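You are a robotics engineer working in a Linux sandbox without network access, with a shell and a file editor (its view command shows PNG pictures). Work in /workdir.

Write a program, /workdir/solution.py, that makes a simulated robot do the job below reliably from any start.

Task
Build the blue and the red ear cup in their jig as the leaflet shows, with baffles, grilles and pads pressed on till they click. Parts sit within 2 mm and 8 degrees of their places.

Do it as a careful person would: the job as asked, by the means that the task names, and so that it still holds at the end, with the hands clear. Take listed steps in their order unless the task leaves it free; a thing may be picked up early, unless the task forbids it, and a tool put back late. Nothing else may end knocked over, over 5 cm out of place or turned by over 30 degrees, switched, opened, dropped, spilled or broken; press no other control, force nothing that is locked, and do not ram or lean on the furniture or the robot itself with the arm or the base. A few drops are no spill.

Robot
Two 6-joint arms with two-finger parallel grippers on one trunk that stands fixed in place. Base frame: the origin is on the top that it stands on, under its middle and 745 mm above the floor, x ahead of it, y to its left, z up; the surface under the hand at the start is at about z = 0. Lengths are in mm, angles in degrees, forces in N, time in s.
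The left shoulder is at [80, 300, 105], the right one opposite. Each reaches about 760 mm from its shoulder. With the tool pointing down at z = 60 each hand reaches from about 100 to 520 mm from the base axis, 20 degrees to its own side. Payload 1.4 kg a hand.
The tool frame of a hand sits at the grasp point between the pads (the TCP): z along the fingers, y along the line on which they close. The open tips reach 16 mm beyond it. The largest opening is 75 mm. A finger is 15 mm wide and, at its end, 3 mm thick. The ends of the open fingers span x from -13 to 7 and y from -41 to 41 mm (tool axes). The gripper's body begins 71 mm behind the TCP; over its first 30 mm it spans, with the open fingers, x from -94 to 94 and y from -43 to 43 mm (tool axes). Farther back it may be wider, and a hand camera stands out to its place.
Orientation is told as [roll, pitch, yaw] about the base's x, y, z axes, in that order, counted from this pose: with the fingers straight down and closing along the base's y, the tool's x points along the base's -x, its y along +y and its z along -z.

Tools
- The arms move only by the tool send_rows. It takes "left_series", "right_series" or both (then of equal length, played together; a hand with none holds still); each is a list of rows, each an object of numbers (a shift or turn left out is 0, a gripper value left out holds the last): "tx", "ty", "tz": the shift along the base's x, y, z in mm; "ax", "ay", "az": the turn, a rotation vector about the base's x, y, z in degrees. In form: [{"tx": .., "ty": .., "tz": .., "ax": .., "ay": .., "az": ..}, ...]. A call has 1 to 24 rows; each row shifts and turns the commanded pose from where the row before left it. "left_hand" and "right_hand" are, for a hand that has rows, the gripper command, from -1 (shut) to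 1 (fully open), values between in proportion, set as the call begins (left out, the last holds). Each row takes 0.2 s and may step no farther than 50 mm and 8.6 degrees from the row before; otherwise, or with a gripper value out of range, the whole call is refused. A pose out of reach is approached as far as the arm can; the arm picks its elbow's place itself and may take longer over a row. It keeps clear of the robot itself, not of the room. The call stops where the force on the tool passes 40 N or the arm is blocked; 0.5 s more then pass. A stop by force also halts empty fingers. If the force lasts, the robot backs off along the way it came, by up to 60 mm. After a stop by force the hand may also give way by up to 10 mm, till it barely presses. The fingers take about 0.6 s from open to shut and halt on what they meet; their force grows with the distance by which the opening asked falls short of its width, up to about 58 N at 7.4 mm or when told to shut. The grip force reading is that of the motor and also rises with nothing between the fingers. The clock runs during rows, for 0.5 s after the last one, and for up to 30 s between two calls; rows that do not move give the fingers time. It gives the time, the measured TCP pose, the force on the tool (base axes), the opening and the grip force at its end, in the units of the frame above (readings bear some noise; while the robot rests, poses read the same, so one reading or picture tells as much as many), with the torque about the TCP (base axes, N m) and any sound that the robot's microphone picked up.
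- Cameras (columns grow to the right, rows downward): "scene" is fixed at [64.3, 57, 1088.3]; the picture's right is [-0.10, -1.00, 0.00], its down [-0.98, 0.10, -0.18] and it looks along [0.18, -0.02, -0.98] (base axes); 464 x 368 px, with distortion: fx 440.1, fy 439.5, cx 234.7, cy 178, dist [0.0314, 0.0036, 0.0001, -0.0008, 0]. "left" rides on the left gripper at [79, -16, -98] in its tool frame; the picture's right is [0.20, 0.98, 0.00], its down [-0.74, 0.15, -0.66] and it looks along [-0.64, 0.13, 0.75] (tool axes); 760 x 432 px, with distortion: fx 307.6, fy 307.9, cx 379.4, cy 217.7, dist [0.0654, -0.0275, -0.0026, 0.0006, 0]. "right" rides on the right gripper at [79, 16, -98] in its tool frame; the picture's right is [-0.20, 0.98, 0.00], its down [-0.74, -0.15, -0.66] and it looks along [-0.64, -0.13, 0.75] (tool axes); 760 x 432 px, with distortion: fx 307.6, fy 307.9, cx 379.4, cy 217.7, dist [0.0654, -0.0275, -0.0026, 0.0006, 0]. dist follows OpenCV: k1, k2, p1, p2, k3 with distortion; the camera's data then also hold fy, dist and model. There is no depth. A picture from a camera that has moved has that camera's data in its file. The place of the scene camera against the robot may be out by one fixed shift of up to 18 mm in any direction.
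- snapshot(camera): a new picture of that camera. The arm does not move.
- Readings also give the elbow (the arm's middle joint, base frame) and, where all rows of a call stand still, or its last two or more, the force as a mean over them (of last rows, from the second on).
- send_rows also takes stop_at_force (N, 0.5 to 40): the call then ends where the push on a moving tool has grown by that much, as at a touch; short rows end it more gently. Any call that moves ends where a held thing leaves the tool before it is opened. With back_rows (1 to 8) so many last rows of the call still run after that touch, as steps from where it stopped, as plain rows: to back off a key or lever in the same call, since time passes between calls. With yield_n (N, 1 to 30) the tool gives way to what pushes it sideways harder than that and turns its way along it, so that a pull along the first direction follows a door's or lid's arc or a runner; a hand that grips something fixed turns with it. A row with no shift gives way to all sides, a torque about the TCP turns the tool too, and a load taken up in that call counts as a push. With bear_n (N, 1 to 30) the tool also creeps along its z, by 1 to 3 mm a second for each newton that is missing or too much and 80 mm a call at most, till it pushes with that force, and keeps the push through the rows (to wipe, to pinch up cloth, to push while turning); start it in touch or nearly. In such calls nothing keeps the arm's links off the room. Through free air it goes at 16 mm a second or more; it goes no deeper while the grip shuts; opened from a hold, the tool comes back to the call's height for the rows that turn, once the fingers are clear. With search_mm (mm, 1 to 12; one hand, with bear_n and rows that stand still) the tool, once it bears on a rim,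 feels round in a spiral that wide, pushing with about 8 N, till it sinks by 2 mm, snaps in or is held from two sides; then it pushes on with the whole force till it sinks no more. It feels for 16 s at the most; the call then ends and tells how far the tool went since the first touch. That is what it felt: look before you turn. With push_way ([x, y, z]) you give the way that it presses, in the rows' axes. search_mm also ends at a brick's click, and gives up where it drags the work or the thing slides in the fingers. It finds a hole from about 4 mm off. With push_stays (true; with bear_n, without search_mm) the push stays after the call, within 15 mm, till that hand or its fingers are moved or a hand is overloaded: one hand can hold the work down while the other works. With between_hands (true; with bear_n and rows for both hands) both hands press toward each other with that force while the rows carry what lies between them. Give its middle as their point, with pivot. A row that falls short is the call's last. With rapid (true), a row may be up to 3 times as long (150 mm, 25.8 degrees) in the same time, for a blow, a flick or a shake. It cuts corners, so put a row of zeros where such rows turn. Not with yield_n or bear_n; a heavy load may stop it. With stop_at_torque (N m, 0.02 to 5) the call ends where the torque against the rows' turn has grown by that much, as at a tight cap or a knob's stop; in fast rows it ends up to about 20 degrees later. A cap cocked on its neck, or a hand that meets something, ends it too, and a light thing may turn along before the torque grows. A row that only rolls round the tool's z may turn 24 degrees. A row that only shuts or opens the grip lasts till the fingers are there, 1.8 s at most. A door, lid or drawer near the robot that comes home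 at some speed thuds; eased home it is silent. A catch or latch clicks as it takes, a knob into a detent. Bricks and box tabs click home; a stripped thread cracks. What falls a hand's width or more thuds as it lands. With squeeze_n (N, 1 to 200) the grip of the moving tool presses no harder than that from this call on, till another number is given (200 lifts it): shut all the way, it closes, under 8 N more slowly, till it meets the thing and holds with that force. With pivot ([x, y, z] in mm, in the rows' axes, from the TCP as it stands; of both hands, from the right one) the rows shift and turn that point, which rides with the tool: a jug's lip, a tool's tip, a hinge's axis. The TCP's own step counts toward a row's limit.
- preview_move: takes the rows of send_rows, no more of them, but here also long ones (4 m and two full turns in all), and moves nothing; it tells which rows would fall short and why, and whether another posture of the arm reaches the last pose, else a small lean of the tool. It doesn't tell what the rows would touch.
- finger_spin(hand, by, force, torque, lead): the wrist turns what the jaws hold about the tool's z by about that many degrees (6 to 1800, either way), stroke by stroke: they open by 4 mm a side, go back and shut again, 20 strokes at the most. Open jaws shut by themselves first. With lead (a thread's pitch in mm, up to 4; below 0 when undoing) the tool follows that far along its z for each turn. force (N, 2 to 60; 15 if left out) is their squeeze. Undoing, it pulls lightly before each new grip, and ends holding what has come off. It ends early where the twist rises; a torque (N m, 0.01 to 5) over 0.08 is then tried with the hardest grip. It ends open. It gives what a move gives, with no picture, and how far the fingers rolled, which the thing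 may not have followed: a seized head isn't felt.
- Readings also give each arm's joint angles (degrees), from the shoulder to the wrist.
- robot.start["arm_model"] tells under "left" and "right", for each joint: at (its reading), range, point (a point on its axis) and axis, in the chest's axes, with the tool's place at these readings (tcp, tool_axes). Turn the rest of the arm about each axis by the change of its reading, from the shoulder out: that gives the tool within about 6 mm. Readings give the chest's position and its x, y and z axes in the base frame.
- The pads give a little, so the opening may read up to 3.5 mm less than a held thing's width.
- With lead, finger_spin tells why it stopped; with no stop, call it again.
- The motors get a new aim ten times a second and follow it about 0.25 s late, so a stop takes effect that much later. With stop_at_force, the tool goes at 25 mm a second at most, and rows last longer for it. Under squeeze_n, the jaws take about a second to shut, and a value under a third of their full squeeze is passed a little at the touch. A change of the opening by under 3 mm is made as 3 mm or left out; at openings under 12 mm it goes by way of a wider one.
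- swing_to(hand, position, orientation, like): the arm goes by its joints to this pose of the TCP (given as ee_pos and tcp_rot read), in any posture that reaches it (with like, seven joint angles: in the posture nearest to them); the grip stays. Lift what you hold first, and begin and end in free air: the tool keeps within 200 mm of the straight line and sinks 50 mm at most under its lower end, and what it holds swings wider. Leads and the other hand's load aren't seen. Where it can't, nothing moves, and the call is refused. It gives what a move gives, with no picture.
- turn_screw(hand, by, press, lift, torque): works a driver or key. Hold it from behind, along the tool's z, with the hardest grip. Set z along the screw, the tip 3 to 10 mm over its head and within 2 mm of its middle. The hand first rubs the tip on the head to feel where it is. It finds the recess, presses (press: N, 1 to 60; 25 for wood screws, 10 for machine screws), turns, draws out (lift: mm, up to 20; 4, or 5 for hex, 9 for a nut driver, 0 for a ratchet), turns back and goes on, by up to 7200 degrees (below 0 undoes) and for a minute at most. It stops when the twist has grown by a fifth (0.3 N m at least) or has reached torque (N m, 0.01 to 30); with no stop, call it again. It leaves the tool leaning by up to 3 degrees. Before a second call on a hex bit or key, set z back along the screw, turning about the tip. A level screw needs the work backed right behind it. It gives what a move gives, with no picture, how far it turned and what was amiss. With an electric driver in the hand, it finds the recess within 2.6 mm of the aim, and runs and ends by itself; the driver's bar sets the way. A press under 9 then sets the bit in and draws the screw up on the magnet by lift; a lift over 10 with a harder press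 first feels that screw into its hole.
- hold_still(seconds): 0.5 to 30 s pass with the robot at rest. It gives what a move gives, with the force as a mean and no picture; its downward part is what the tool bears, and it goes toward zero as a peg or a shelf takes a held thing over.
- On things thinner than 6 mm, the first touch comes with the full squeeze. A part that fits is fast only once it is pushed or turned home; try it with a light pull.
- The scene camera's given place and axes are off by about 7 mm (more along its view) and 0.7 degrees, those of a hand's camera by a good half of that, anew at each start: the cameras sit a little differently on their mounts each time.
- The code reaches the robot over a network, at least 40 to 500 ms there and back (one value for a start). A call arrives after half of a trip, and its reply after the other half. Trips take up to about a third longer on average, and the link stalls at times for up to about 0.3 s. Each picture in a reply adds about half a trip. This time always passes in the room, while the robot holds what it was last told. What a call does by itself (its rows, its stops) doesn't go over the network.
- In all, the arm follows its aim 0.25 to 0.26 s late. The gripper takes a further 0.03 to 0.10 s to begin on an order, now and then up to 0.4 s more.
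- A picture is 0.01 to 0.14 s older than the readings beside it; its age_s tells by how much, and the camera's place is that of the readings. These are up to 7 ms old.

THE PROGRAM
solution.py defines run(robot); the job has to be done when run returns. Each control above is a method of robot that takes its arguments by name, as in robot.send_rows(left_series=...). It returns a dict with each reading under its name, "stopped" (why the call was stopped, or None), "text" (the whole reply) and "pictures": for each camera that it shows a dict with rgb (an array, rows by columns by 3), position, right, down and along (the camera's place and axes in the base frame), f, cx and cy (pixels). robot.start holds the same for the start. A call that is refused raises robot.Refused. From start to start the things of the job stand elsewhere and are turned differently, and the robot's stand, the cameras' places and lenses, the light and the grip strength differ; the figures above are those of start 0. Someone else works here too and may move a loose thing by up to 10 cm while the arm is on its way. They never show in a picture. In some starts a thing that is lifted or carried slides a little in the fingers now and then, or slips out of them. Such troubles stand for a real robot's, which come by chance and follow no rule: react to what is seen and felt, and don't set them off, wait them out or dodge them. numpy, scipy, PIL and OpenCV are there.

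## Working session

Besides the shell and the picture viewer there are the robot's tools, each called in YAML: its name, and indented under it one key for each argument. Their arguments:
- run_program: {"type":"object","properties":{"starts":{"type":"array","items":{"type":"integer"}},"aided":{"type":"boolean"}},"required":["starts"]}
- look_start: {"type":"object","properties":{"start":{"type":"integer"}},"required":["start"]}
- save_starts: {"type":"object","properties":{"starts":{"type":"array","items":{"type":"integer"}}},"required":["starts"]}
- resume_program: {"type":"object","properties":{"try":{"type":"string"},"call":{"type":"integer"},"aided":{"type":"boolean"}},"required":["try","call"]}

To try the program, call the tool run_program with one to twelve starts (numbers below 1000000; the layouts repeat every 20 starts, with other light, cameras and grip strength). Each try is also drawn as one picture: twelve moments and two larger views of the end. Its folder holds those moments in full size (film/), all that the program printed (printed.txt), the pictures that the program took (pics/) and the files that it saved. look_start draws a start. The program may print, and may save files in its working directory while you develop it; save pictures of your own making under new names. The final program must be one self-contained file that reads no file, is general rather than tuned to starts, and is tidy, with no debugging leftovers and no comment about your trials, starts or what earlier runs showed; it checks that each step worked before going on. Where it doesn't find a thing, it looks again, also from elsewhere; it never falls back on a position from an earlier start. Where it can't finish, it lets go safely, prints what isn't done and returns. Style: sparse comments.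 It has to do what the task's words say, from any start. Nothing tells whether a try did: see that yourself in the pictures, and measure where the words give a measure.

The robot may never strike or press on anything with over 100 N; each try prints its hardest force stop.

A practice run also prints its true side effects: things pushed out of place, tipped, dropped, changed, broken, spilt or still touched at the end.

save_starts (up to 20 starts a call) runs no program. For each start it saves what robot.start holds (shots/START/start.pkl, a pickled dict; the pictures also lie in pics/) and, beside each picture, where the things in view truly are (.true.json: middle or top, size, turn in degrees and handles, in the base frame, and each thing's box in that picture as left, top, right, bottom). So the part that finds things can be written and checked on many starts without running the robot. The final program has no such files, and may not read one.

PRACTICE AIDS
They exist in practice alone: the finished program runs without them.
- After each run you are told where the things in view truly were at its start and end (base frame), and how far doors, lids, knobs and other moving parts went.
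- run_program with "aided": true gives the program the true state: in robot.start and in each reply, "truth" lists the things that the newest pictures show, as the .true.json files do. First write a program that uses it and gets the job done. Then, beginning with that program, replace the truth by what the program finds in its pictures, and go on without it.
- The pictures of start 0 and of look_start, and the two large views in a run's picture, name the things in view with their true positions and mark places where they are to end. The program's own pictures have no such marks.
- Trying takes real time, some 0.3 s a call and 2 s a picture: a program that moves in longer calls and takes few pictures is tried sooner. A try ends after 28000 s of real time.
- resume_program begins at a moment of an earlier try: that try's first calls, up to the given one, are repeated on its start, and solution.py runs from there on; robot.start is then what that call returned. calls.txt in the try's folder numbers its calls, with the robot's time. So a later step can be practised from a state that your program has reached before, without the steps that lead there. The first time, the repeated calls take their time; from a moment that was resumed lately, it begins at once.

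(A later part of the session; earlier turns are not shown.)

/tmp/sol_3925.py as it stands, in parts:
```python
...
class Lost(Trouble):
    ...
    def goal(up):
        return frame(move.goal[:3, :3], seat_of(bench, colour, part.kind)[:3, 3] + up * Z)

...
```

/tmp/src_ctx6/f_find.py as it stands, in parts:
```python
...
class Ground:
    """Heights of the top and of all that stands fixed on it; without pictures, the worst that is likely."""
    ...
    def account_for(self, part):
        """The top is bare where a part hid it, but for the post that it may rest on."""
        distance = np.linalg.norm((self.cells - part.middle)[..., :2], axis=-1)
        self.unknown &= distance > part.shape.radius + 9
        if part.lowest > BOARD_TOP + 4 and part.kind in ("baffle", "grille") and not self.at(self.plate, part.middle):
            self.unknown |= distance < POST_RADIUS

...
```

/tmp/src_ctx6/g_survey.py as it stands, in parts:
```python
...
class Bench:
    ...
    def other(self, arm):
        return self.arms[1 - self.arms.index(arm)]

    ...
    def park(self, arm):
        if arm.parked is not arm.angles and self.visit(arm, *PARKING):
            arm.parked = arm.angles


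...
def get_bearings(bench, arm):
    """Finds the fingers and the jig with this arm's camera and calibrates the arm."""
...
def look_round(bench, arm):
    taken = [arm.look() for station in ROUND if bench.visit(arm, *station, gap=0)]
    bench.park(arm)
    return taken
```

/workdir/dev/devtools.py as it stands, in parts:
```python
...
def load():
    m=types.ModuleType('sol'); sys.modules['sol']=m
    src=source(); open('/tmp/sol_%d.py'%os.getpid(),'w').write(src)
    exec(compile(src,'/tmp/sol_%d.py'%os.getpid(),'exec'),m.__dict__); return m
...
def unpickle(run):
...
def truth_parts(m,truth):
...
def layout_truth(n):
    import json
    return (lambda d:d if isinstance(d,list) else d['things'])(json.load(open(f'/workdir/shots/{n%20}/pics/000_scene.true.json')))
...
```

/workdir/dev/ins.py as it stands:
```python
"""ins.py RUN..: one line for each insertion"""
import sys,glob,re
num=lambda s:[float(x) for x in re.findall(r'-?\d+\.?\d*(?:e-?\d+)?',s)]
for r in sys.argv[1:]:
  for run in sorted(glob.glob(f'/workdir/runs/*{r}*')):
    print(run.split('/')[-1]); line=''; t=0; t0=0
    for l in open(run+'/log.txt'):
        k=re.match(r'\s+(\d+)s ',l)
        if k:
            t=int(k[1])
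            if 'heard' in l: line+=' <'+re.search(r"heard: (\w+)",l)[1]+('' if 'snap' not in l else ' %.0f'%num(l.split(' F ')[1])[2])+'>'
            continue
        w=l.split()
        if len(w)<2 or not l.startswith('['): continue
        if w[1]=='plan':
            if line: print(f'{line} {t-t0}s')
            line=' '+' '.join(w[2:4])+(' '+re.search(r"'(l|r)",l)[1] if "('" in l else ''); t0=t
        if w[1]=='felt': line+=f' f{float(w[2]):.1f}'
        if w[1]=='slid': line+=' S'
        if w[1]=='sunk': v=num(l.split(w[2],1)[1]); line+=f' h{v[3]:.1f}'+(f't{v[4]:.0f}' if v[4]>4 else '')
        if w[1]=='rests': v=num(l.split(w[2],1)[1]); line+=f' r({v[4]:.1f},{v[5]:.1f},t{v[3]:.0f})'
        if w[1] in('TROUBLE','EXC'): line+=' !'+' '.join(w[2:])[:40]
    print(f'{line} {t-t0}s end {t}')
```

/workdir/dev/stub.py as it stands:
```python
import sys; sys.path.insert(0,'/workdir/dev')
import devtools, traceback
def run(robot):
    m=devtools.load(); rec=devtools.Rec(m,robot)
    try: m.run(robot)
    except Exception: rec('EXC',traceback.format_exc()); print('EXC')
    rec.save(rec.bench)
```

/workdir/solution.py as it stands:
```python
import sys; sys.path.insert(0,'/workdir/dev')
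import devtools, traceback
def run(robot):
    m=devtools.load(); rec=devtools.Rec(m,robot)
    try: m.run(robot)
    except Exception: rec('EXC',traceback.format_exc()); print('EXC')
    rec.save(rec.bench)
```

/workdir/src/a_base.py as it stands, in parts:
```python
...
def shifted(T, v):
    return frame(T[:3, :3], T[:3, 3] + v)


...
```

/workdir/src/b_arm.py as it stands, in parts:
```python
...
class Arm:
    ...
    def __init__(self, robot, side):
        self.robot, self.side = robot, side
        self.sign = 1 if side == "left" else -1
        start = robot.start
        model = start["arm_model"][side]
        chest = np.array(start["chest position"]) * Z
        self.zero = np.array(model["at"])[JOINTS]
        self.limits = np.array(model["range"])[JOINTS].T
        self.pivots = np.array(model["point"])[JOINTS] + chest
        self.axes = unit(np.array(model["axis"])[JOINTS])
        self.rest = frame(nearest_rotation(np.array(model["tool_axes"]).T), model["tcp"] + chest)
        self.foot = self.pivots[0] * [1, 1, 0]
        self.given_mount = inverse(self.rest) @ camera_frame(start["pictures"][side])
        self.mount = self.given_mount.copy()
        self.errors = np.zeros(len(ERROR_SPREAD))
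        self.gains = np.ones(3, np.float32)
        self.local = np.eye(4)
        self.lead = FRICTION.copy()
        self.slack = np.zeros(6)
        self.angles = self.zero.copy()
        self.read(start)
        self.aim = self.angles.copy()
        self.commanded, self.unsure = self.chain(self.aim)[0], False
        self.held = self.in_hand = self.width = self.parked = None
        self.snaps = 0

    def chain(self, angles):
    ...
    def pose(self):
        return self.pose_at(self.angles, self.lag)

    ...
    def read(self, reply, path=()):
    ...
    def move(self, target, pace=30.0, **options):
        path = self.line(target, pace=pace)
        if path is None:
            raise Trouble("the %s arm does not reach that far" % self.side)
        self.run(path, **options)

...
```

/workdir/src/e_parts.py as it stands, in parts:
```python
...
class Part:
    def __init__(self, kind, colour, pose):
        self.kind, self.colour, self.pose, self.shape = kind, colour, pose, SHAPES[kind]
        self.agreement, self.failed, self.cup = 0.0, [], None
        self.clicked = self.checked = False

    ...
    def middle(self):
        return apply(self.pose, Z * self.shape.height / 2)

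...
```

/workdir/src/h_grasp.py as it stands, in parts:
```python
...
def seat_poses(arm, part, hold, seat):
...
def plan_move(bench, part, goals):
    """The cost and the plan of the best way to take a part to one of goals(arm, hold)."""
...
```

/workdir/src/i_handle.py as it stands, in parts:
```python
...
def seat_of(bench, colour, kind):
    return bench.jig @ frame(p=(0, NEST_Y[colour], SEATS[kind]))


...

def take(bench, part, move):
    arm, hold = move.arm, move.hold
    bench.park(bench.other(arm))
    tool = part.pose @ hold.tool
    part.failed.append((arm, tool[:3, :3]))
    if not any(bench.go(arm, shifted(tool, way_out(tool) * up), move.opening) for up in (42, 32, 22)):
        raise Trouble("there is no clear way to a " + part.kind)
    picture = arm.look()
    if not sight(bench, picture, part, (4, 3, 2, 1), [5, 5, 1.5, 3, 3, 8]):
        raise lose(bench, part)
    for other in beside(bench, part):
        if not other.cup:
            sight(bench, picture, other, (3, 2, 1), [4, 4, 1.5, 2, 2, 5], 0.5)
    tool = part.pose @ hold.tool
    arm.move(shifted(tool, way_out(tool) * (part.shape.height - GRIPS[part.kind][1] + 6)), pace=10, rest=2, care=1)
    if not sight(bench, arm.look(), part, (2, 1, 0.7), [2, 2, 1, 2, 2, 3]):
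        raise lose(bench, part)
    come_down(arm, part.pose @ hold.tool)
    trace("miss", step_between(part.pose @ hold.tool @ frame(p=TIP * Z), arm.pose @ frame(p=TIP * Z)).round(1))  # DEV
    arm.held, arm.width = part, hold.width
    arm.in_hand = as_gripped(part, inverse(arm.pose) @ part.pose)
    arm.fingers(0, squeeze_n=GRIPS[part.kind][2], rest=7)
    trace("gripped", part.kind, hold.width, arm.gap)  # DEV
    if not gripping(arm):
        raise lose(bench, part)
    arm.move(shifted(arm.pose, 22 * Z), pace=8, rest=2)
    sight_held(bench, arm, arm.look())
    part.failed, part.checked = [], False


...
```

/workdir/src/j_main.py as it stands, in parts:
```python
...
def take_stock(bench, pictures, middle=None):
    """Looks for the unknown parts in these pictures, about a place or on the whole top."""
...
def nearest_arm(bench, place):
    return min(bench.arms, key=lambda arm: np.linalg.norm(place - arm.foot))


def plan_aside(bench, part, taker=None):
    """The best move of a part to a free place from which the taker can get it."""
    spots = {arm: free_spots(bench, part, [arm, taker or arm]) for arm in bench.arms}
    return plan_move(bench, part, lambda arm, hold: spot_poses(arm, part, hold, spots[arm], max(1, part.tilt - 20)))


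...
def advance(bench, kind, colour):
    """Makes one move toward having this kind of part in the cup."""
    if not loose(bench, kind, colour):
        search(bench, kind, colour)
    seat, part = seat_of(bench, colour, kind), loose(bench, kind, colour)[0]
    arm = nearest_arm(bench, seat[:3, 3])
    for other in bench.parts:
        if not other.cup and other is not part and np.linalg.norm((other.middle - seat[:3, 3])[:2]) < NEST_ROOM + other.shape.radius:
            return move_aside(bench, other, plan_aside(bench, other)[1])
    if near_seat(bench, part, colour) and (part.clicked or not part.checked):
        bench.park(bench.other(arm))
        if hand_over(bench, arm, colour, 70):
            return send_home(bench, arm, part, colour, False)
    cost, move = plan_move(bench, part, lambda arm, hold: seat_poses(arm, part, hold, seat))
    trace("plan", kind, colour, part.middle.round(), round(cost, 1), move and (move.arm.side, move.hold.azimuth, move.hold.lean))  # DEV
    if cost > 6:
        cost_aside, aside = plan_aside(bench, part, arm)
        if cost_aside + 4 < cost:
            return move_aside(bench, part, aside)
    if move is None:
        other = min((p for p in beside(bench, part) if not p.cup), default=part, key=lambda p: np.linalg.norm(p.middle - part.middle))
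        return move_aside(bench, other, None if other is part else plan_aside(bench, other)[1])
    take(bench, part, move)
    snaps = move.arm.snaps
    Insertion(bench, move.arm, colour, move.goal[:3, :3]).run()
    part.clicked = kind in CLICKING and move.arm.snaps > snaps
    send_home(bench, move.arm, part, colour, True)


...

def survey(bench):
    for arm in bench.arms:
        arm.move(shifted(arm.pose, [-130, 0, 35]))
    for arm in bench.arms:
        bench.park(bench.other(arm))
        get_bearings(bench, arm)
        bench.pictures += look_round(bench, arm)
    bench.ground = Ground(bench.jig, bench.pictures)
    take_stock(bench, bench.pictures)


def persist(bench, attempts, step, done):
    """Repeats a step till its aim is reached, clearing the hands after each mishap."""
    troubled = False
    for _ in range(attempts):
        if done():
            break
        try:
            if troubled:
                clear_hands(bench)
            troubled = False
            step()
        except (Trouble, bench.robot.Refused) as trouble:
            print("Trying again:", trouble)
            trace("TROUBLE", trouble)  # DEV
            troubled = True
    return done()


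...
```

```bash
cd /workdir && cat > dev/ed.py <<'EOF'
def sub(path, old, new, count=1):
    path='/workdir/src/'+[f for f in __import__('os').listdir('/workdir/src') if f.startswith(path)][0]
    s=open(path).read(); assert old in s, (path, old); open(path,'w').write(s.replace(old,new,count))
def between(path, a, b, new):
    path='/workdir/src/'+[f for f in __import__('os').listdir('/workdir/src') if f.startswith(path)][0]
    s=open(path).read(); i=s.index(a); j=s.index(b,i) if b else len(s); open(path,'w').write(s[:i]+new+s[j:])
EOF
PYTHONPATH=dev python - <<'EOF'
from ed import *
between('j','def survey(','def persist(','''def survey(bench):
    for arm in bench.arms:
        if arm.pose[0, 3] > 330:
            arm.move(shifted(arm.pose, [-130, 0, 35]))
    for arm in bench.arms:
        if not arm.calibrated:
            bench.park(bench.other(arm))
            get_bearings(bench, arm)
            bench.pictures += look_round(bench, arm)
            arm.calibrated = True
    bench.ground = Ground(bench.jig, bench.pictures)
    take_stock(bench, bench.pictures)


''')
sub('j','''    survey(bench)
    while steps and persist(bench, 14, lambda: advance(bench, *steps[0]),
                            lambda: steps[0] in [(p.kind, p.cup) for p in bench.parts + bench.covered]):
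        steps.pop(0)
''','''    if persist(bench, 3, lambda: survey(bench), lambda: bool(bench.parts)):
        while steps and persist(bench, 14, lambda: advance(bench, *steps[0]),
                                lambda: steps[0] in [(p.kind, p.cup) for p in bench.parts + bench.covered]):
            steps.pop(0)
''')
sub('b','self.snaps = 0\n','self.snaps, self.calibrated = 0, False\n')
sub('e','self.clicked = self.checked = False','self.clicked, self.checked, self.shunts = False, False, 0')
sub('j','if cost_aside + 4 < cost:','if cost_aside + 4 + 5 * part.shunts < cost:')
sub('j','''    take(bench, part, move)
    if not carry''','''    take(bench, part, move)
    part.shunts += 1
    if not carry''')
EOF
cat > dev/t9.py <<'EOF'
"""planning offline, previews assumed fine"""
import sys; sys.path.insert(0,'/workdir/dev')
import devtools as D, numpy as np, time
np.set_printoptions(precision=1,suppress=True,linewidth=220)
m=D.load(); d=D.unpickle('025_start41'); b=d['bench']; n=[0]
def allowed(self,aims): n[0]+=1; return True
m.Arm.allowed=allowed
b.parts=D.truth_parts(m,D.layout_truth(1)); b.covered=[]
for p in b.parts: b.ground.account_for(p)
for p in b.parts:
    colour=p.colour or ('blue' if p.middle[1]>0 else 'red'); seat=m.seat_of(b,colour,p.kind); t=time.time(); n[0]=0
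    c,mv=m.plan_move(b,p,lambda arm,hold:m.seat_poses(arm,p,hold,seat)); t1=time.time()
    c2,mv2=m.plan_aside(b,p,m.nearest_arm(b,seat[:3,3]))
    print(p.kind,p.middle,round(c,1),mv and (mv.arm.side,mv.hold.azimuth,mv.hold.lean,mv.hold.rise,mv.opening),'%.1fs'%(t1-t),round(c2,1),mv2 and mv2.goal[:3,3],'%.1fs'%(time.time()-t1),n)
EOF
python dev/t9.py; python -m pyflakes /tmp/sol_*.py 2>/dev/null | tail -5
```

```text
shell [114.  128.   12.1] 0.9 ('left', np.int64(45), 4, 0, 70) 1.3s 0.9 [190.  -58.1   1. ] 1.8s [0]
lens [507.  291.    5.5] 0.8 ('left', np.int64(165), 13, 0, 32) 0.6s 0.5 [150.   -8.1   1. ] 1.1s [1]
driver [201.  23.   6.] 0.4 ('left', np.int64(240), 4, 0, 54) 0.5s 0.3 [192.  -38.1   1. ] 0.9s [0]
shell [ 286.  -313.    18.1] 0.4 ('right', np.int64(180), 4, 0, 70) 1.1s 0.4 [ 256.  -540.1    1. ] 1.6s [0]
board [ 395. -130.    7.] 0.5 ('right', 90, 4, 0, 27) 0.2s 0.4 [ 272.  -526.1    1. ] 0.7s [0]
driver [ 500. -406.    6.] 0.8 ('right', np.int64(285), 4, 0, 54) 0.6s 0.5 [ 272.  -526.1    1. ] 1.0s [0]
baffle [399. 260.  18.] 0.4 ('left', np.int64(90), 4, 0, 70) 1.0s 0.5 [190.  -58.1   1. ] 2.0s [0]
grille [317.  265.   15.8] 0.4 ('left', np.int64(75), 4, 0, 59) 1.1s 0.4 [192.  -50.1   1. ] 1.7s [0]
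pad [496.  220.    8.5] 0.4 ('left', np.int64(240), 4, 0, 72) 0.3s 0.6 [188.  -64.1   1. ] 1.0s [0]
baffle [ 399. -430.   18.] 0.4 ('right', np.int64(60), 4, 0, 70) 0.2s 0.4 [ 256.  -540.1    1. ] 0.8s [0]
grille [ 317.  -435.    15.8] 0.4 ('right', np.int64(60), 4, 0, 59) 0.2s 0.3 [ 272.  -526.1    1. ] 0.8s [0]
pad [ 266. -219.   12.] 0.5 ('right', np.int64(120), 4, 0, 72) 1.7s 0.5 [ 256.  -540.1    1. ] 1.9s [0]
```

```bash
cd /workdir && cp dev/stub.py solution.py && df -h /workdir | tail -1 && du -sh runs
```

```text
/dev/vda        252G  5.8G   76G   8% /
3.4G	runs
```

run_program:
  starts: [45,46,47,48]
  aided: true

```text
start 45: the program ran to its end; ended at 1447 s after 1021 calls; force stops 0; side effects: none; picture: runs/026_start45/film.png
truly, at the start (base frame, mm): cup shell middle [572.0, 313.0, 12.0], turned -57.0 degrees; lamp lens middle [210.0, 97.0, 5.0], turned -33.0 degrees; round lamp board middle [466.0, 206.0, 7.0], turned -140.0 degrees; speaker driver middle [286.0, 61.0, 14.0], turned -159.0 degrees; cup shell middle [287.0, -120.0, 18.0], turned 118.0 degrees; lamp lens middle [207.0, -285.0, 5.0], turned 150.0 degrees; round lamp board middle [259.0, -21.0, 15.0], turned 90.0 degrees; speaker driver middle [470.0, 42.0, 6.0], turned -160.0 degrees; baffle ring middle [399.0, 410.0, 18.0], turned -90.0 degrees; speaker grille middle [374.0, 316.0, 10.0], turned -101.0 degrees; ear pad middle [438.0, 126.0, 8.0], turned 63.0 degrees; baffle ring middle [399.0, -280.0, 18.0], turned -90.0 degrees; speaker grille middle [317.0, -285.0, 16.0], turned -90.0 degrees; ear pad middle [179.0, -159.0, 8.0], turned 80.0 degrees; small driver carton middle [657.0, -405.0, 50.0], turned -95.0 degrees; leaflet middle [627.0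, 26.0, 133.0], turned -92.0 degrees
truly, at the end (base frame, mm): cup shell middle [296.0, 117.0, 20.0], turned -34.0 degrees; cup shell middle [296.0, 12.0, 20.0], turned 127.0 degrees; baffle ring middle [296.0, 117.0, 33.0], turned -143.0 degrees; speaker grille middle [296.0, 117.0, 41.0], turned -138.0 degrees; ear pad middle [296.0, 117.0, 46.0], turned 58.0 degrees; baffle ring middle [296.0, 12.0, 33.0], turned -35.0 degrees; speaker grille middle [296.0, 12.0, 41.0], turned -41.0 degrees; ear pad middle [296.0, 12.0, 46.0], turned 28.0 degrees; small driver carton middle [657.0, -405.0, 50.0], turned -95.0 degrees
Trying again: there is no clear way to a pad
Both cups are built.

start 46: the program ran to its end; ended at 1733 s after 1650 calls; force stops 0; side effects: none; picture: runs/026_start46/film.png
truly, at the start (base frame, mm): cup shell middle [436.0, -60.0, 12.0], turned 65.0 degrees; lamp lens middle [350.0, 365.0, 5.0], turned -68.0 degrees; round lamp board middle [133.0, 183.0, 7.0], turned 55.0 degrees; speaker driver middle [200.0, -48.0, 6.0], turned 8.0 degrees; cup shell middle [437.0, -174.0, 12.0], turned -123.0 degrees; lamp lens middle [251.0, -47.0, 13.0], turned -127.0 degrees; round lamp board middle [297.0, -100.0, 15.0], turned -156.0 degrees; speaker driver middle [373.0, -305.0, 12.0], turned 157.0 degrees; baffle ring middle [399.0, 260.0, 18.0], turned -90.0 degrees; speaker grille middle [317.0, 265.0, 16.0], turned -90.0 degrees; ear pad middle [338.0, 119.0, 14.0], turned 171.0 degrees; baffle ring middle [399.0, -430.0, 18.0], turned -90.0 degrees; speaker grille middle [317.0, -435.0, 16.0], turned -90.0 degrees; ear pad middle [167.0, -222.0, 8.0], turned -26.0 degrees; small pad carton middle [657.0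, 395.0, 50.0], turned -92.0 degrees; leaflet middle [605.0, -6.0, 133.0], turned -87.0 degrees
truly, at the end (base frame, mm): cup shell middle [296.0, -33.0, 20.0], turned 41.0 degrees; cup shell middle [297.0, -138.0, 20.0], turned -158.0 degrees; baffle ring middle [296.0, -33.0, 33.0], turned -142.0 degrees; speaker grille middle [296.0, -33.0, 41.0], turned -140.0 degrees; ear pad middle [296.0, -33.0, 46.0], turned 150.0 degrees; baffle ring middle [297.0, -138.0, 33.0], turned -37.0 degrees; speaker grille middle [297.0, -138.0, 41.0], turned -24.0 degrees; ear pad middle [297.0, -138.0, 46.0], turned 55.0 degrees; small pad carton middle [657.0, 395.0, 50.0], turned -92.0 degrees
Trying again: there is no clear way to a board
Trying again: a driver does not go into the red cup
Both cups are built.

start 47: the program ran to its end; ended at 1256 s after 1156 calls; force stops 0; side effects: none; picture: runs/026_start47/film.png
truly, at the start (base frame, mm): cup shell middle [462.0, 224.0, 15.0], turned -27.0 degrees; lamp lens middle [391.0, 20.0, 5.0], turned -7.0 degrees; round lamp board middle [432.0, 119.0, 7.0], turned 48.0 degrees; speaker driver middle [255.0, 180.0, 9.0], turned -82.0 degrees; cup shell middle [245.0, -89.0, 12.0], turned -146.0 degrees; lamp lens middle [469.0, -129.0, 5.0], turned 105.0 degrees; round lamp board middle [173.0, -214.0, 7.0], turned -18.0 degrees; speaker driver middle [417.0, -59.0, 6.0], turned 140.0 degrees; baffle ring middle [398.0, 409.0, 18.0], turned -88.0 degrees; speaker grille middle [317.0, 415.0, 16.0], turned -90.0 degrees; ear pad middle [423.0, 317.0, 14.0], turned 16.0 degrees; baffle ring middle [399.0, -280.0, 18.0], turned -90.0 degrees; speaker grille middle [379.0, -199.0, 10.0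], turned -117.0 degrees; ear pad middle [195.0, 50.0, 8.0], turned 81.0 degrees; small driver carton middle [657.0, -405.0, 50.0], turned -95.0 degrees; leaflet middle [618.0, 26.0, 133.0], turned -91.0 degrees
truly, at the end (base frame, mm): cup shell middle [296.0, 118.0, 20.0], turned 44.0 degrees; cup shell middle [296.0, 13.0, 20.0], turned -134.0 degrees; baffle ring middle [296.0, 118.0, 33.0], turned -138.0 degrees; speaker grille middle [296.0, 118.0, 41.0], turned -155.0 degrees; ear pad middle [296.0, 118.0, 46.0], turned -23.0 degrees; baffle ring middle [296.0, 13.0, 33.0], turned -33.0 degrees; speaker grille middle [296.0, 13.0, 41.0], turned -80.0 degrees; ear pad middle [296.0, 13.0, 46.0], turned 93.0 degrees; small driver carton middle [657.0, -405.0, 50.0], turned -95.0 degrees
Trying again: a driver does not go into the red cup
Both cups are built.

start 48: the program ran to its end; ended at 407 s after 289 calls; force stops 0; side effects: none; picture: runs/026_start48/film.png
truly, at the start (base frame, mm): cup shell middle [327.0, 128.0, 18.0], turned 141.0 degrees; lamp lens middle [492.0, 223.0, 5.0], turned -112.0 degrees; round lamp board middle [430.0, 96.0, 7.0], turned -139.0 degrees; speaker driver middle [440.0, -42.0, 6.0], turned 110.0 degrees; cup shell middle [446.0, -158.0, 17.0], turned -164.0 degrees; lamp lens middle [271.0, 26.0, 13.0], turned 72.0 degrees; round lamp board middle [426.0, 16.0, 7.0], turned 177.0 degrees; speaker driver middle [202.0, -1.0, 6.0], turned -105.0 degrees; baffle ring middle [399.0, 360.0, 18.0], turned -90.0 degrees; speaker grille middle [363.0, 282.0, 10.0], turned -119.0 degrees; ear pad middle [115.0, 61.0, 8.0], turned 109.0 degrees; baffle ring middle [399.0, -330.0, 18.0],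 turned -90.0 degrees; speaker grille middle [317.0, -335.0, 16.0], turned -90.0 degrees; ear pad middle [262.0, -144.0, 12.0], turned 9.0 degrees; small driver carton middle [657.0, -455.0, 50.0], turned -95.0 degrees; small pad carton middle [657.0, 495.0, 50.0], turned -92.0 degrees
truly, at the end (base frame, mm): cup shell middle [296.0, 67.0, 20.0], turned 168.0 degrees; lamp lens middle [499.0, 128.0, 5.0], turned -112.0 degrees; round lamp board middle [430.0, 96.0, 7.0], turned -139.0 degrees; speaker driver middle [440.0, -42.0, 6.0], turned 110.0 degrees; cup shell middle [296.0, -38.0, 20.0], turned -114.0 degrees; lamp lens middle [271.0, 26.0, 13.0], turned 72.0 degrees; round lamp board middle [426.0, 16.0, 7.0], turned 177.0 degrees; speaker driver middle [202.0, -1.0, 6.0], turned -105.0 degrees; baffle ring middle [399.0, 360.0, 18.0], turned -90.0 degrees; speaker grille middle [363.0, 282.0, 10.0], turned -119.0 degrees; ear pad middle [115.0, 61.0, 8.0], turned 109.0 degrees; baffle ring middle [399.0, -330.0, 18.0], turned -90.0 degrees; speaker grille middle [317.0, -335.0, 16.0], turned -90.0 degrees; ear pad middle [262.0, -144.0, 12.0], turned 9.0 degrees; leaflet middle [624.0, 38.0, 133.0], turned -89.0 degrees; small driver carton middle [657.0, -455.0, 50.0], turned -95.0 degrees
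Trying again: a shell does not sit well in the red cup
Trying again: a lens is not where it was
Trying again: a lens is not where it was
Trying again: a lens is not where it was
Trying again: a lens is not where it was
EXC
```

```bash
cd /workdir && cat dev/lg.py | head -20; python dev/ins.py 026_start45 026_start46 026_start47 026_start48; python dev/lg.py 026_start48 -f 'plan shell red' -n 70 -w 170 -x 'dipped|settle'
```

```text
"""lg.py RUN [-a] [-k PATTERN] [-f FROM] [-n LINES]: the log after the survey"""
import sys,glob,re,argparse
ap=argparse.ArgumentParser(); ap.add_argument('run'); ap.add_argument('-a',action='store_true'); ap.add_argument('-k'); ap.add_argument('-x'); ap.add_argument('-f',default=r'\] plan'); ap.add_argument('-n',type=int,default=150); ap.add_argument('-w',type=int,default=170); ap.add_argument('-b',type=int,default=0)
o=ap.parse_args()
L=open(sorted(glob.glob(f'/workdir/runs/*{o.run}'))[-1]+'/log.txt').read().split('\n')
L=[re.sub(r' +',' ',l).replace('[ ','[') if l.startswith('[') else l for l in L]
i=next(i for i,l in enumerate(L) if re.search(o.f,l)); n=0
for l in L[max(i-o.b,0):]:
    if l.startswith('  pic'): continue
    if o.k:
        if not re.search(o.k,l): continue
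    elif not o.a and (re.match(r'    \d+s ',l) and "['" not in l and '["' not in l or re.search(r'\] (go|settle) ',l)): continue
    if o.x and re.search(o.x,l): continue
    l=re.sub(r'np\.(int64|float64)','',l); l=re.sub(r'(\.\d\d)\d+',r'\1',l); l=re.sub(r' +',' ',l).replace('[ ','[').replace(' ]',']'); l=re.sub(r'^\[\d+\] ','',l)
    print(l[:o.w]); n+=1
    if n>=o.n: break
026_start45
 shell blue l 0s
 aside shell l S 60s
 shell blue l S h0.5 r(-0.4,-0.9,t0) 52s
 aside board r S 45s
 shell red r h0.3 r(0.6,-1.2,t0) 40s
 lens blue l f1.9 h0.2 r(-0.1,0.2,t0) 83s
 lens red r S f0.4 h0.6 r(0.4,0.5,t0) 68s
 board blue l f0.3 S h-0.4 r(-0.3,0.8,t0) 106s
 board red r f-0.0 h0.1 r(0.6,-0.1,t0) 62s
 baffle blue l h2.0 r(0.7,-0.3,t2) <snap 23> r(0.5,-0.8,t0) 74s
 baffle red r h0.5 r(0.7,0.0,t2) <snap 22> r(0.8,-0.8,t0) 79s
 driver blue l S f0.2 h0.3 r(-0.5,0.9,t0) 186s
 driver red l S f-0.6 h3.4 r(0.2,1.3,t0) 66s
 grille blue l h2.1 r(-0.2,3.0,t0) r(-0.1,1.1,t0) r(-0.1,1.4,t0) <snap 22> r(0.1,1.8,t1) r(-0.0,0.6,t0) 89s
 grille red r h2.5 r(-0.2,1.5,t0) <snap 24> r(0.0,0.7,t0) 73s
 pad blue l h-6.9 r(-0.2,1.0,t0) <snap 23> r(-0.0,0.2,t0) 82s
 pad red l !there is no clear way to a pad 0s
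 pad red r h1.1 r(0.1,0.9,t0) <snap 24> r(0.1,0.0,t0) 88s end 1447
026_start46
 shell blue r h0.4 r(0.5,-1.0,t0) 53s
 aside board l S 38s
 shell red r h-0.0 r(0.5,-1.3,t0) 38s
 lens blue l f1.0 h0.1 r(0.3,0.3,t0) 128s
 lens red r f-0.3 h0.8 r(0.2,0.5,t0) 55s
 board blue r !there is no clear way to a board 2s
 board blue l f0.3 h0.1 r(-0.1,-0.1,t0) 51s
 board red r f-0.5 h0.2 r(0.2,-0.2,t0) 55s
 baffle blue l S h1.9 r(-0.0,0.6,t1) <snap 28> r(0.2,-0.7,t0) 58s
 baffle red r h1.8 r(0.3,0.5,t0) <snap 29> r(-0.1,-0.9,t0) 58s
 driver blue r f-0.3 h3.4 r(-0.3,0.4,t0) 35s
 driver red r f-1.0 h3.7 h3.7 h3.8 h4.0t5 f0.3 h3.7 h3.8 h3.8 h3.9t4 h4.0t5 f-0.1 h4.0 h4.0 h3.9 h4.0t5 h4.6t6 !a driver does not go into the red cup 404s
 driver red r f-0.6 h3.6 h3.5 h3.6t4 h3.6t6 f0.1 h3.8 h3.6 h3.6t4 h3.5t5 h3.8t6 f0.2 h3.8 h3.5 h3.4 r(-0.2,0.5,t0) 351s
 grille blue l h1.6 r(0.1,1.5,t0) <snap 27> r(-0.1,0.1,t0) 63s
 grille red r h1.7 r(0.0,1.7,t0) <snap 22> r(-0.0,0.4,t0) 52s
 pad blue l h1.1 r(1.0,1.5,t0) <snap 27> r(0.6,0.3,t0) 78s
 pad red r h0.4 r(0.9,1.2,t0) <snap 23> r(0.8,0.1,t0) 64s end 1733
026_start47
 shell blue l S h1.1 r(-0.3,-0.0,t0) 45s
 shell red r h1.0 r(-0.0,-0.4,t0) 33s
 lens blue l f0.3 h0.3 r(-0.2,0.5,t0) 49s
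 lens red r f1.5 h-0.1 r(-0.1,0.3,t0) 54s
 board blue l f-0.5 S h-0.3 r(-0.2,-0.6,t0) 53s
 board red r f1.1 h0.4 r(0.5,-0.1,t0) 48s
 baffle blue l h1.8 r(-0.1,0.7,t2) <snap 22> r(0.3,-1.0,t0) 59s
 baffle red r h1.0 r(-0.1,0.2,t0) <snap 28> r(-0.1,-1.6,t0) 64s
 driver blue r f0.1 h1.5 r(-0.2,0.5,t0) 136s
 driver red l S f-3.0 h4.3 f-0.4 h4.7 h4.9 h5.1 f0.1 h4.5 h4.5 h4.6 h4.9 h4.9 f0.1 h4.7 h4.9 h4.8 h4.9 h5.2 !a driver does not go into the red cup 259s
 driver red l S f-0.9 h3.1 r(-0.4,1.3,t0) 41s
 grille blue l h2.3 r(0.3,3.1,t2) r(0.3,1.9,t0) r(0.1,1.9,t0) <snap 21> r(-0.1,0.5,t0) 70s
 grille red r S h1.7 r(-0.1,1.3,t0) <snap 21> r(0.1,0.2,t0) 76s
 pad blue l h1.2 r(-0.4,1.1,t0) <snap 28> r(-0.3,-0.3,t0) 58s
 pad red l h0.7 r(0.8,1.1,t0) <snap 21> r(0.4,-0.4,t0) 61s end 1256
026_start48
 shell blue l S h0.3 r(0.1,-1.4,t0) 78s
 shell red r S S S h-0.4t9 r(0.7,-0.5,t9) r(-1.4,-1.6,t7) r(0.6,-2.2,t7) !a shell does not sit well in the red cup 67s
 shell red r h-1.1 r(0.0,-2.1,t0) 40s
 lens blue l !a lens is not where it was 13s
 lens blue 0s
 aside lens !a lens is not where it was 29s
 lens blue 0s
 aside lens !a lens is not where it was 0s
 lens blue 0s
 aside lens !a lens is not where it was !Traceback (most recent call last): 0s end 406
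plan shell red [446. -157. 19.] 3.7 ('right', (0.56), 22)
 sight shell pic 55 agr 0.82 at [446.4 -157.2 18.7] tilt 14.8 moved [0.3 0.1 0.1] TRUE [446.0, -158.0, 17.0] t15 y-164.0
 sight shell pic 56 agr 0.85 at [446.1 -156.7 18.7] tilt 14.9 moved [-0.4 0.5 0.] TRUE [446.0, -158.0, 17.0] t15 y-164.0
miss [-0.2 -0. -0.2 -0.2 -0.3 0.2]
gripped shell 56 55.1
 sight shell pic 57 agr 0.70 at [446.8 -156. 37.9] tilt 15.0 moved [0.5 0.5 -0.1] TRUE [446.0, -156.0, 37.0] t15 y-164.0
 sight shell pic 57 agr 0.61 at [447.5 -156.2 36.] tilt 16.3 moved [1. 0.4 -1.9] TRUE [446.0, -156.0, 37.0] t15 y-164.0
slid [-0.5 0.5 0.1 -0.1 -0.2 0.2] [0.83 0.61]
anchor 154 0.77 [-0.19 0.2 0.95 -0.01 0.14 0.08]
 sight shell pic 58 agr 0.33 at [295.9 -38.9 41.7] tilt 0.9 moved [0.1 -0.1 -0.3] TRUE [296.0, -39.0, 42.0] t0 y-117.0
 sight shell pic 58 agr 0.49 at [295.7 -38.1 40.8] tilt 2.2 moved [-0.5 0.8 -1.1] TRUE [296.0, -39.0, 42.0] t0 y-117.0
 sight shell pic 58 agr 0.52 at [297.8 -36.1 39.1] tilt 1.2 moved [0.8 1.9 0.8] TRUE [296.0, -39.0, 42.0] t0 y-117.0
 sight shell pic 58 agr 0.29 at [296.3 -37. 40.2] tilt 5.2 moved [-1.5 0.9 -1.5] TRUE [296.0, -39.0, 42.0] t0 y-117.0
 sight shell pic 58 agr 0.30 at [295.7 -38.7 42.1] tilt 9.7 moved [0.4 1. -0.5] TRUE [296.0, -39.0, 42.0] t0 y-117.0
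 sight shell pic 58 agr 0.16 at [298.1 -37.5 42.1] tilt 23.8 moved [1.6 0.5 0.9] TRUE [296.0, -39.0, 42.0] t0 y-117.0
 sight shell pic 58 agr 0.21 at [295.2 -40. 43.8] tilt 22.1 moved [0.1 -0. 0.5] TRUE [296.0, -39.0, 42.0] t0 y-117.0
 sight shell pic 58 agr 0.53 at [298.8 -35.4 38.3] tilt 1.0 moved [1. 1.6 3.8] TRUE [296.0, -39.0, 42.0] t0 y-117.0
slid [-3.1 0.3 5.1 -1.1 -0.6 0.5] [0.46 0.49 0.52 0.26 0.27 0.1 0.14 0.53]
anchor 145 0.72 [-0.59 -0.12 -0.05 -0.22 0.08 -0.07]
 sight shell pic 59 agr 0.52 at [298.1 -36.9 29.1] tilt 0.2 moved [0.2 -0.1 0.1] TRUE [294.0, -40.0, 33.0] t1 y-117.0
 sight shell pic 59 agr 0.51 at [298.1 -36.9 29.1] tilt 0.2 moved [0.2 -0.1 0.1] TRUE [294.0, -40.0, 33.0] t1 y-117.0
held [-0.1 -0.2 -0.1 -0.1 -0.1 0.] [0.65 0.51]
anchor 138 0.7 [0.19 0.19 -0.34 0.06 -0. 0.02]
 sight shell pic 60 agr 0.53 at [297.8 -36.7 27.4] tilt 0.3 moved [0.1 -0. -0.] TRUE [294.0, -40.0, 31.0] t1 y-118.0
 sight shell pic 60 agr 0.53 at [297.9 -36.7 27.3] tilt 0.2 moved [0.2 0. -0.1] TRUE [294.0, -40.0, 31.0] t1 y-118.0
held [-0. -0.1 0. 0.1 -0. -0.] [0.66 0.53]
aim [0. 0. 0.] [-0.26 -0.41 0.] 6.68 0.4
anchor 138 0.7 [0.55 -0.63 0.06 -0.07 0.06 -0.22]
 sight shell pic 61 agr 0.53 at [298.1 -35.4 27.4] tilt 0.6 moved [0. 0. -0.1] TRUE [294.0, -39.0, 31.0] t1 y-118.0
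 sight shell pic 61 agr 0.56 at [298.1 -35.4 27.4] tilt 0.5 moved [0. 0. -0.] TRUE [294.0, -39.0, 31.0] t1 y-118.0
held [-0. 0. 0.1 -0. 0. 0.] [0.66 0.56]
aim [0. 0. 0.] [0.03 0.86 0.] 6.77 0.6
anchor 138 0.7 [0.03 -0.17 0.19 -0.03 0. 0.02]
 sight shell pic 62 agr 0.53 at [297.7 -36.3 27.1] tilt 0.5 moved [-0.1 0. -0.] TRUE [294.0, -40.0, 31.0] t1 y-118.0
 sight shell pic 62 agr 0.57 at [297.7 -36.3 27.2] tilt 0.7 moved [-0.1 -0.1 0.] TRUE [294.0, -40.0, 31.0] t1 y-118.0
held [0. 0.1 0. -0. 0. -0.] [0.66 0.57]
aim [0. 0. 0.] [-0.26 0.06 0.] 6.47 0.5
anchor 130 0.65 [-0.32 0.19 0.23 -0.03 -0.07 0.02]
 sight shell pic 63 agr 0.21 at [298.7 -36.3 19.] tilt 1.4 moved [0.2 -0.1 -0.] TRUE [294.0, -40.0, 23.0] t8 y-119.0
 sight shell pic 63 agr 0.51 at [296.6 -37.2 20.2] tilt 8.6 moved [-3. -2. 1.3] TRUE [294.0, -40.0, 23.0] t8 y-119.0
 sight shell pic 63 agr 0.49 at [299.9 -35.4 16.8] tilt 5.2 moved [-0.1 -0.8 1.6] TRUE [294.0, -40.0, 23.0] t8 y-119.0
 sight shell pic 63 agr 0.19 at [299. -35.2 20.5] tilt 10.2 moved [-0.1 -0. 0.9] TRUE [294.0, -40.0, 23.0] t8 y-119.0
 sight shell pic 63 agr 0.54 at [296.3 -37.5 20.4] tilt 8.8 moved [-0.8 0.4 1.6] TRUE [294.0, -40.0, 23.0] t8 y-119.0
 sight shell pic 63 agr 0.18 at [299.6 -34.8 20.8] tilt 24.3 moved [-0.4 0.1 0.3] TRUE [294.0, -40.0, 23.0] t8 y-119.0
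 sight shell pic 63 agr 0.28 at [297.5 -38.3 18.2] tilt 24.5 moved [1.6 -0.4 -0.5] TRUE [294.0, -40.0, 23.0] t8 y-119.0
 sight shell pic 63 agr 0.29 at [302.4 -34.1 12.7] tilt 1.9 moved [2.4 0.6 1.2] TRUE [294.0, -40.0, 23.0] t8 y-119.0
slid [2.8 0.8 -2.4 -0.7 7.3 0.1] [0.43 0.51 0.49 0.16 0.51 0.12 0.22 0.29]
sunk shell 0 [-2.13 -1.56 -0.39] 8.6
anchor 136 0.67 [-0.07 0.12 -0.55 0.06 -0.03 0.05]
 sight shell pic 64 agr 0.25 at [297.7 -37. 20.9] tilt 0.1 moved [0.2 -0.2 0.2] TRUE [294.0, -40.0, 23.0] t8 y-119.0
 sight shell pic 64 agr 0.48 at [296.2 -38.8 21.8] tilt 6.6 moved [-2.2 -2.9 -0.8] TRUE [294.0, -40.0, 23.0] t8 y-119.0
 sight shell pic 64 agr 0.49 at [296.2 -38.4 20.4] tilt 8.9 moved [-0.6 -1. 0.2] TRUE [294.0, -40.0, 23.0] t8 y-119.0
rests shell [-2.75 -2.54 -0.18] 8.9 0.65 -0.46 0
anchor 136 0.72 [-0.29 0.56 -0.17 0.18 -0.01 -0.08]
 sight shell pic 65 agr 0.26 at [297.3 -36.7 20.5] tilt 0.3 moved [-0.1 0. -0.2] TRUE [294.0, -40.0, 23.0] t8 y-119.0
 sight shell pic 65 agr 0.77 at [294.4 -39.3 22.7] tilt 7.3 moved [-4.2 -3.4 0.1] TRUE [294.0, -40.0, 23.0] t8 y-119.0
 sight shell pic 65 agr 0.78 at [294.5 -39.1 22.1] tilt 7.4 moved [-1.3 -0.7 1.7] TRUE [294.0, -40.0, 23.0] t8 y-119.0
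rests shell [-4.09 -3.29 1.51] 7.4 -1.41 -1.6 0
anchor 141 0.74 [-0.06 0.41 0.53 0. -0.09 0.1]
 sight shell pic 66 agr 0.30 at [297.4 -36.7 20.8] tilt 0.1 moved [0. 0.1 0.1] TRUE [294.0, -40.0, 23.0] t8 y-119.0
 sight shell pic 66 agr 0.75 at [295.3 -39.4 21.8] tilt 6.9 moved [-3.2 -3.5 -0.8] TRUE [294.0, -40.0, 23.0] t8 y-119.0
 sight shell pic 66 agr 0.76 at [295.1 -39.4 22.] tilt 7.1 moved [0.7 -0.3 -0.1] TRUE [294.0, -40.0, 23.0] t8 y-119.0
rests shell [-3.4 -3.62 1.42] 7.1 0.58 -2.18 0
TROUBLE a shell does not sit well in the red cup
plan shell red [295. -39. 22.] 0.7 ('right', (355.31), 4)
 sight shell pic 67 agr 0.84 at [294.4 -39.7 22.2] tilt 7.1 moved [-0.7 -0.3 0.2] TRUE [294.0, -40.0, 23.0] t8 y-119.0
 sight shell pic 68 agr 0.81 at [295.1 -39.7 22.3] tilt 7.3 moved [0.6 0. 0.1] TRUE [294.0, -40.0, 23.0] t8 y-119.0
miss [0.3 -0.1 0.3 0.2 -0.2 -0.9]
gripped shell 56 55.4
 sight shell pic 69 agr 0.72 at [295.6 -38.6 45.3] tilt 7.1 moved [-0.4 -0.2 -0.1] TRUE [295.0, -39.0, 47.0] t8 y-119.0
```

```bash
cd /workdir && python dev/lg.py 026_start46 -f 'plan driver red' -n 46 -w 150 -x 'anchor|sight shell|held|agr 0.[0-4]'; python dev/lg.py 026_start48 -f 'plan lens blue' -n 50 -w 150; cat dev/z.py | head -5
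```

```text
plan driver red [374. -304. 12.] 0.4 ('right', (0), 4)
 sight driver pic 157 agr 0.91 at [374.7 -304.1 11.4] tilt 0.8 moved [1.1 0.3 -0.5] TRUE [373.0, -305.0, 12.0] t0 y157.0
 sight driver pic 158 agr 0.82 at [375.1 -305.5 11.6] tilt 0.9 moved [0.5 -1.4 0.2] TRUE [373.0, -305.0, 12.0] t0 y157.0
miss [0.1 0.2 -0.4 0.1 0.8 -0.1]
gripped driver 40 39.0
 sight driver pic 159 agr 0.93 at [374.5 -305.8 32.7] tilt 0.9 moved [0.1 -0.3 -0.] TRUE [373.0, -306.0, 33.0] t0 y157.0
 sight driver pic 159 agr 0.91 at [374.5 -305.8 32.6] tilt 1.0 moved [0.1 -0.3 -0.1] TRUE [373.0, -306.0, 33.0] t0 y157.0
 sight driver pic 160 agr 0.91 at [293.3 -133.3 64.] tilt 0.4 moved [0. 0. 0.1] TRUE [292.0, -135.0, 65.0] t1 y-168.0
 sight driver pic 160 agr 0.91 at [293.4 -133.3 63.9] tilt 0.3 moved [0.1 0. 0.1] TRUE [292.0, -135.0, 65.0] t1 y-168.0
 sight driver pic 161 agr 0.83 at [295.9 -135.6 47.] tilt 0.2 moved [-0. -0. -0.] TRUE [294.0, -137.0, 48.0] t1 y-168.0
 sight driver pic 161 agr 0.83 at [295.9 -135.6 47.] tilt 0.5 moved [-0.1 -0.1 0.] TRUE [294.0, -137.0, 48.0] t1 y-168.0
dipped 3.87 [-3.1 -1.7 1.8]
dipped 0.02 [-4. -1.4 5.4]
 sight driver pic 162 agr 0.76 at [299. -141.2 42.3] tilt 1.0 moved [-0. -0. 0.1] TRUE [298.0, -143.0, 43.0] t2 y-169.0
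 sight driver pic 162 agr 0.76 at [299. -141.2 42.3] tilt 0.8 moved [0. 0. 0.1] TRUE [298.0, -143.0, 43.0] t2 y-169.0
felt -0.98 1.1 [2. -5.7 6.2] [0.57 0.25 -0.78]
 sight driver pic 163 agr 0.73 at [298.1 -135.5 45.5] tilt 0.3 moved [0.2 0.1 -0.3] TRUE [297.0, -137.0, 46.0] t1 y-169.0
 sight driver pic 163 agr 0.74 at [298.4 -135.3 45.] tilt 0.4 moved [0.6 0.2 -0.7] TRUE [297.0, -137.0, 46.0] t1 y-169.0
aim [0. 0. 0.] [0.33 -0.33 0.] 9.79 0.1
 sight driver pic 164 agr 0.76 at [298.1 -135.5 44.8] tilt 0.5 moved [0.2 0. -0.3] TRUE [297.0, -137.0, 45.0] t1 y-169.0
 sight driver pic 164 agr 0.74 at [298.4 -135.4 44.4] tilt 0.6 moved [0.5 0.1 -0.7] TRUE [297.0, -137.0, 45.0] t1 y-169.0
aim [0. 0. 0.] [0.46 -0.29 0.] 9.14 0.3
 sight driver pic 165 agr 0.76 at [298. -135.3 44.7] tilt 0.5 moved [0.2 0. -0.3] TRUE [297.0, -137.0, 45.0] t1 y-169.0
 sight driver pic 165 agr 0.76 at [298.3 -135.2 44.3] tilt 0.6 moved [0.5 0.1 -0.7] TRUE [297.0, -137.0, 45.0] t1 y-169.0
aim [0. 0. 0.] [0.4 -0.08 0.] 9.02 0.3
dipped 5.03 [-2. -1.1 0.3]
dipped 0.04 [-4.3 -2.1 4.3]
 sight driver pic 166 agr 0.77 at [297.3 -135.9 39.5] tilt 1.7 moved [0.2 0.1 -0.2] TRUE [296.0, -138.0, 40.0] t2 y-169.0
 sight driver pic 166 agr 0.75 at [297.5 -135.8 39.2] tilt 1.6 moved [0.4 0.1 -0.4] TRUE [296.0, -138.0, 40.0] t2 y-169.0
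sunk driver 0 [0.1 -0.44 3.68] 1.6
 sight driver pic 167 agr 0.76 at [298.1 -135.1 45.8] tilt 1.3 moved [0.2 0.1 -0.3] TRUE [297.0, -137.0, 46.0] t2 y-169.0
 sight driver pic 167 agr 0.75 at [298.4 -135. 45.4] tilt 1.3 moved [0.6 0.2 -0.8] TRUE [297.0, -137.0, 46.0] t2 y-169.0
aim [0. 0. 0.] [0.17 -0.09 0.] 10.17 1.1
dipped 4.56 [-1. -1. 1.]
dipped 1.82 [-4.8 -2.8 3.]
dipped 0.0 [-4.7 -3.4 4.2]
 sight driver pic 168 agr 0.75 at [297.2 -135.6 39.6] tilt 2.8 moved [0.2 0. -0.1] TRUE [296.0, -138.0, 40.0] t3 y-169.0
 sight driver pic 168 agr 0.75 at [297.4 -135.5 39.3] tilt 2.7 moved [0.3 0.1 -0.4] TRUE [296.0, -138.0, 40.0] t3 y-169.0
sunk driver 1 [-0.07 -0.21 3.74] 2.7
 sight driver pic 169 agr 0.79 at [297.3 -135.3 45.] tilt 3.1 moved [0.2 -0. -0.3] TRUE [296.0, -137.0, 46.0] t3 y-170.0
 sight driver pic 169 agr 0.79 at [297.6 -135.1 44.6] tilt 3.1 moved [0.5 0.1 -0.6] TRUE [296.0, -137.0, 46.0] t3 y-170.0
aim [-0.6 -0.2 0.] [-0.04 0.04 0.] 9.33 2.9
 sight driver pic 170 agr 0.79 at [297.3 -135.4 45.1] tilt 3.1 moved [0.2 -0. -0.2] TRUE [296.0, -137.0, 46.0] t3 y-169.0
 sight driver pic 170 agr 0.80 at [297.5 -135.3 44.8] tilt 3.1 moved [0.4 0. -0.6] TRUE [296.0, -137.0, 46.0] t3 y-169.0
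aim [-0.6 -0.2 0.] [-0.06 -0.09 0.] 9.37 2.9
 sight driver pic 171 agr 0.82 at [297.3 -135.4 45.2] tilt 3.0 moved [0.2 0. -0.3] TRUE [296.0, -137.0, 46.0] t3 y-169.0
plan lens blue [493. 223. 6.] 4.2 ('left', (0), 22)
 sight lens pic 75 agr 0.02 at [491.8 223.2 6.3] tilt 3.2 moved [-0.7 0.1 -0.] TRUE [499.0, 128.0, 5.0] t0 y-112.0
TROUBLE a lens is not where it was
plan lens blue [534. -138. 8.] inf None
plan aside lens [534. -138. 8.] None
TROUBLE a lens is not where it was
fit lens None [527.55 2.2 10.] ((0.76), array([532. , 1.8, 9.6]), 133)
fit lens None [531.55 -161.8 10.] ((0.57), array([533.4, -164.2, 7.9]), 44)
fit lens None [531.55 -141.8 10.] ((0.6), array([534.2, -140.4, 10.6]), 134)
fit lens None [529.55 -67.8 10.] ((0.77), array([533.2, -65.1, 9.8]), 133)
found lens None [533.2 -65.1 9.8] 133 0.77
found lens None [532. 1.8 9.6] 133 0.76
plan lens blue [532. 2. 10.] inf None
plan aside lens [533. -65. 10.] None
TROUBLE a lens is not where it was
plan lens blue [532. 2. 10.] inf None
plan aside lens [532. 2. 10.] None
TROUBLE a lens is not where it was
EXC Traceback (most recent call last):
 File "/tmp/sol_6500.py", line 2093, in persist
 step()
 ~~~~^^
 File "/tmp/sol_6500.py", line 2112, in <lambda>
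 while steps and persist(bench, 14, lambda: advance(bench, *steps[0]),
 ~~~~~~~^^^^^^^^^^^^^^^^^^
 File "/tmp/sol_6500.py", line 2045, in advance
 return move_aside(bench, other, None if other is part else plan_aside(bench, other)[1])
 File "/tmp/sol_6500.py", line 1999, in move_aside
 raise lose(bench, part)
sol.Trouble: a lens is not where it was

During handling of the above exception, another exception occurred:

Traceback (most recent call last):
 File "solution.py", line 5, in run
 try: m.run(robot)
 ~~~~~^^^^^^^
 File "/tmp/sol_6500.py", line 2112, in run
 while steps and persist(bench, 14, lambda: advance(bench, *steps[0]),
 ~~~~~~~^^^^^^^^^^^^^^^^^^^^^^^^^^^^^^^^^^^^^^^^^^^^^^
 File "/tmp/sol_6500.py", line 2096, in persist
 trace("TROUBLE", trouble) # DEV
 ~~~~~^^^^^^^^^^^^^^^^^^^^
 File "/workdir/dev/devtools.py", line 37, in __call__
 if s.troubles>=s.most or time.time()-s.t0>s.cap: s.most=s.cap=1e9; raise SystemError('dev guard')
 ^^^^^^^^^^^^^^^^^^^^^^^^^^^^^^
SystemError: dev guard

"""z.py RUN idx[:kind].. : zoomed views about the fingertips, with the fitted part of that picture"""
import sys; sys.path.insert(0,'/workdir/dev')
import devtools as D, numpy as np, cv2, glob, os
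m=D.load(); run=os.path.basename(sorted(glob.glob(f'/workdir/runs/*{sys.argv[1]}'))[-1]); d=D.unpickle(run); P=d['pics']; ims=[]; S=int(os.environ.get('S',400)); H=float(os.environ.get('H',95))
for a in sys.argv[2:]:
```

```bash
cd /workdir && grep -h "fit lens\|found lens" runs/026_start48/log.txt | head -12 | cut -c1-150; python dev/z.py 026_start48 57:shell 58:shell 59:shell 63:shell; ls runs/*/data.pkl | tr '\n' ' '
```

```text
[137] fit lens None [492.   222.17  10.  ] (np.float64(0.81), array([492.6, 223.1,   6.4]), 3)
[138] fit lens None [ 58.   210.17  10.  ] (np.float64(0.22), array([ 55.5, 207.9,   7. ]), 128)
[138] fit lens None [  60.   -209.83   10.  ] (np.float64(0.2), array([  58.8, -209.6,    5.8]), 179)
[139] fit lens None [ 530.   -159.83   10.  ] (np.float64(0.5), array([ 533.5, -158.9,    8.3]), 44)
[140] fit lens None [ 530.   -137.83   10.  ] (np.float64(0.58), array([ 533.6, -137.8,    8. ]), 45)
[140] fit lens None [ 58.   238.17  10.  ] (np.float64(0.24), array([ 56.3, 240.8,  10.2]), 131)
[140] found lens None [492.6 223.1   6.4] 3 0.81
[140] found lens None [ 533.6 -137.8    8. ] 45 0.58
[336] fit lens None [527.55   2.2   10.  ] (np.float64(0.76), array([532. ,   1.8,   9.6]), 133)
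[337] fit lens None [ 531.55 -161.8    10.  ] (np.float64(0.57), array([ 533.4, -164.2,    7.9]), 44)
[337] fit lens None [ 531.55 -141.8    10.  ] (np.float64(0.6), array([ 534.2, -140.4,   10.6]), 134)
[338] fit lens None [529.55 -67.8   10.  ] (np.float64(0.77), array([533.2, -65.1,   9.8]), 133)
runs/010_start4/data.pkl runs/011_start0/data.pkl runs/012_start21/data.pkl runs/012_start22/data.pkl runs/012_start23/data.pkl runs/012_start26/data.pkl runs/012_start35/data.pkl runs/012_start38/data.pkl runs/013_start21/data.pkl runs/014_start21/data.pkl runs/015_start21/data.pkl runs/017_start21/data.pkl runs/018_start21/data.pkl runs/018_start22/data.pkl runs/020_start21/data.pkl runs/020_start22/data.pkl runs/025_start41/data.pkl runs/025_start42/data.pkl runs/026_start45/data.pkl runs/026_start46/data.pkl runs/026_start47/data.pkl runs/026_start48/data.pkl 
```

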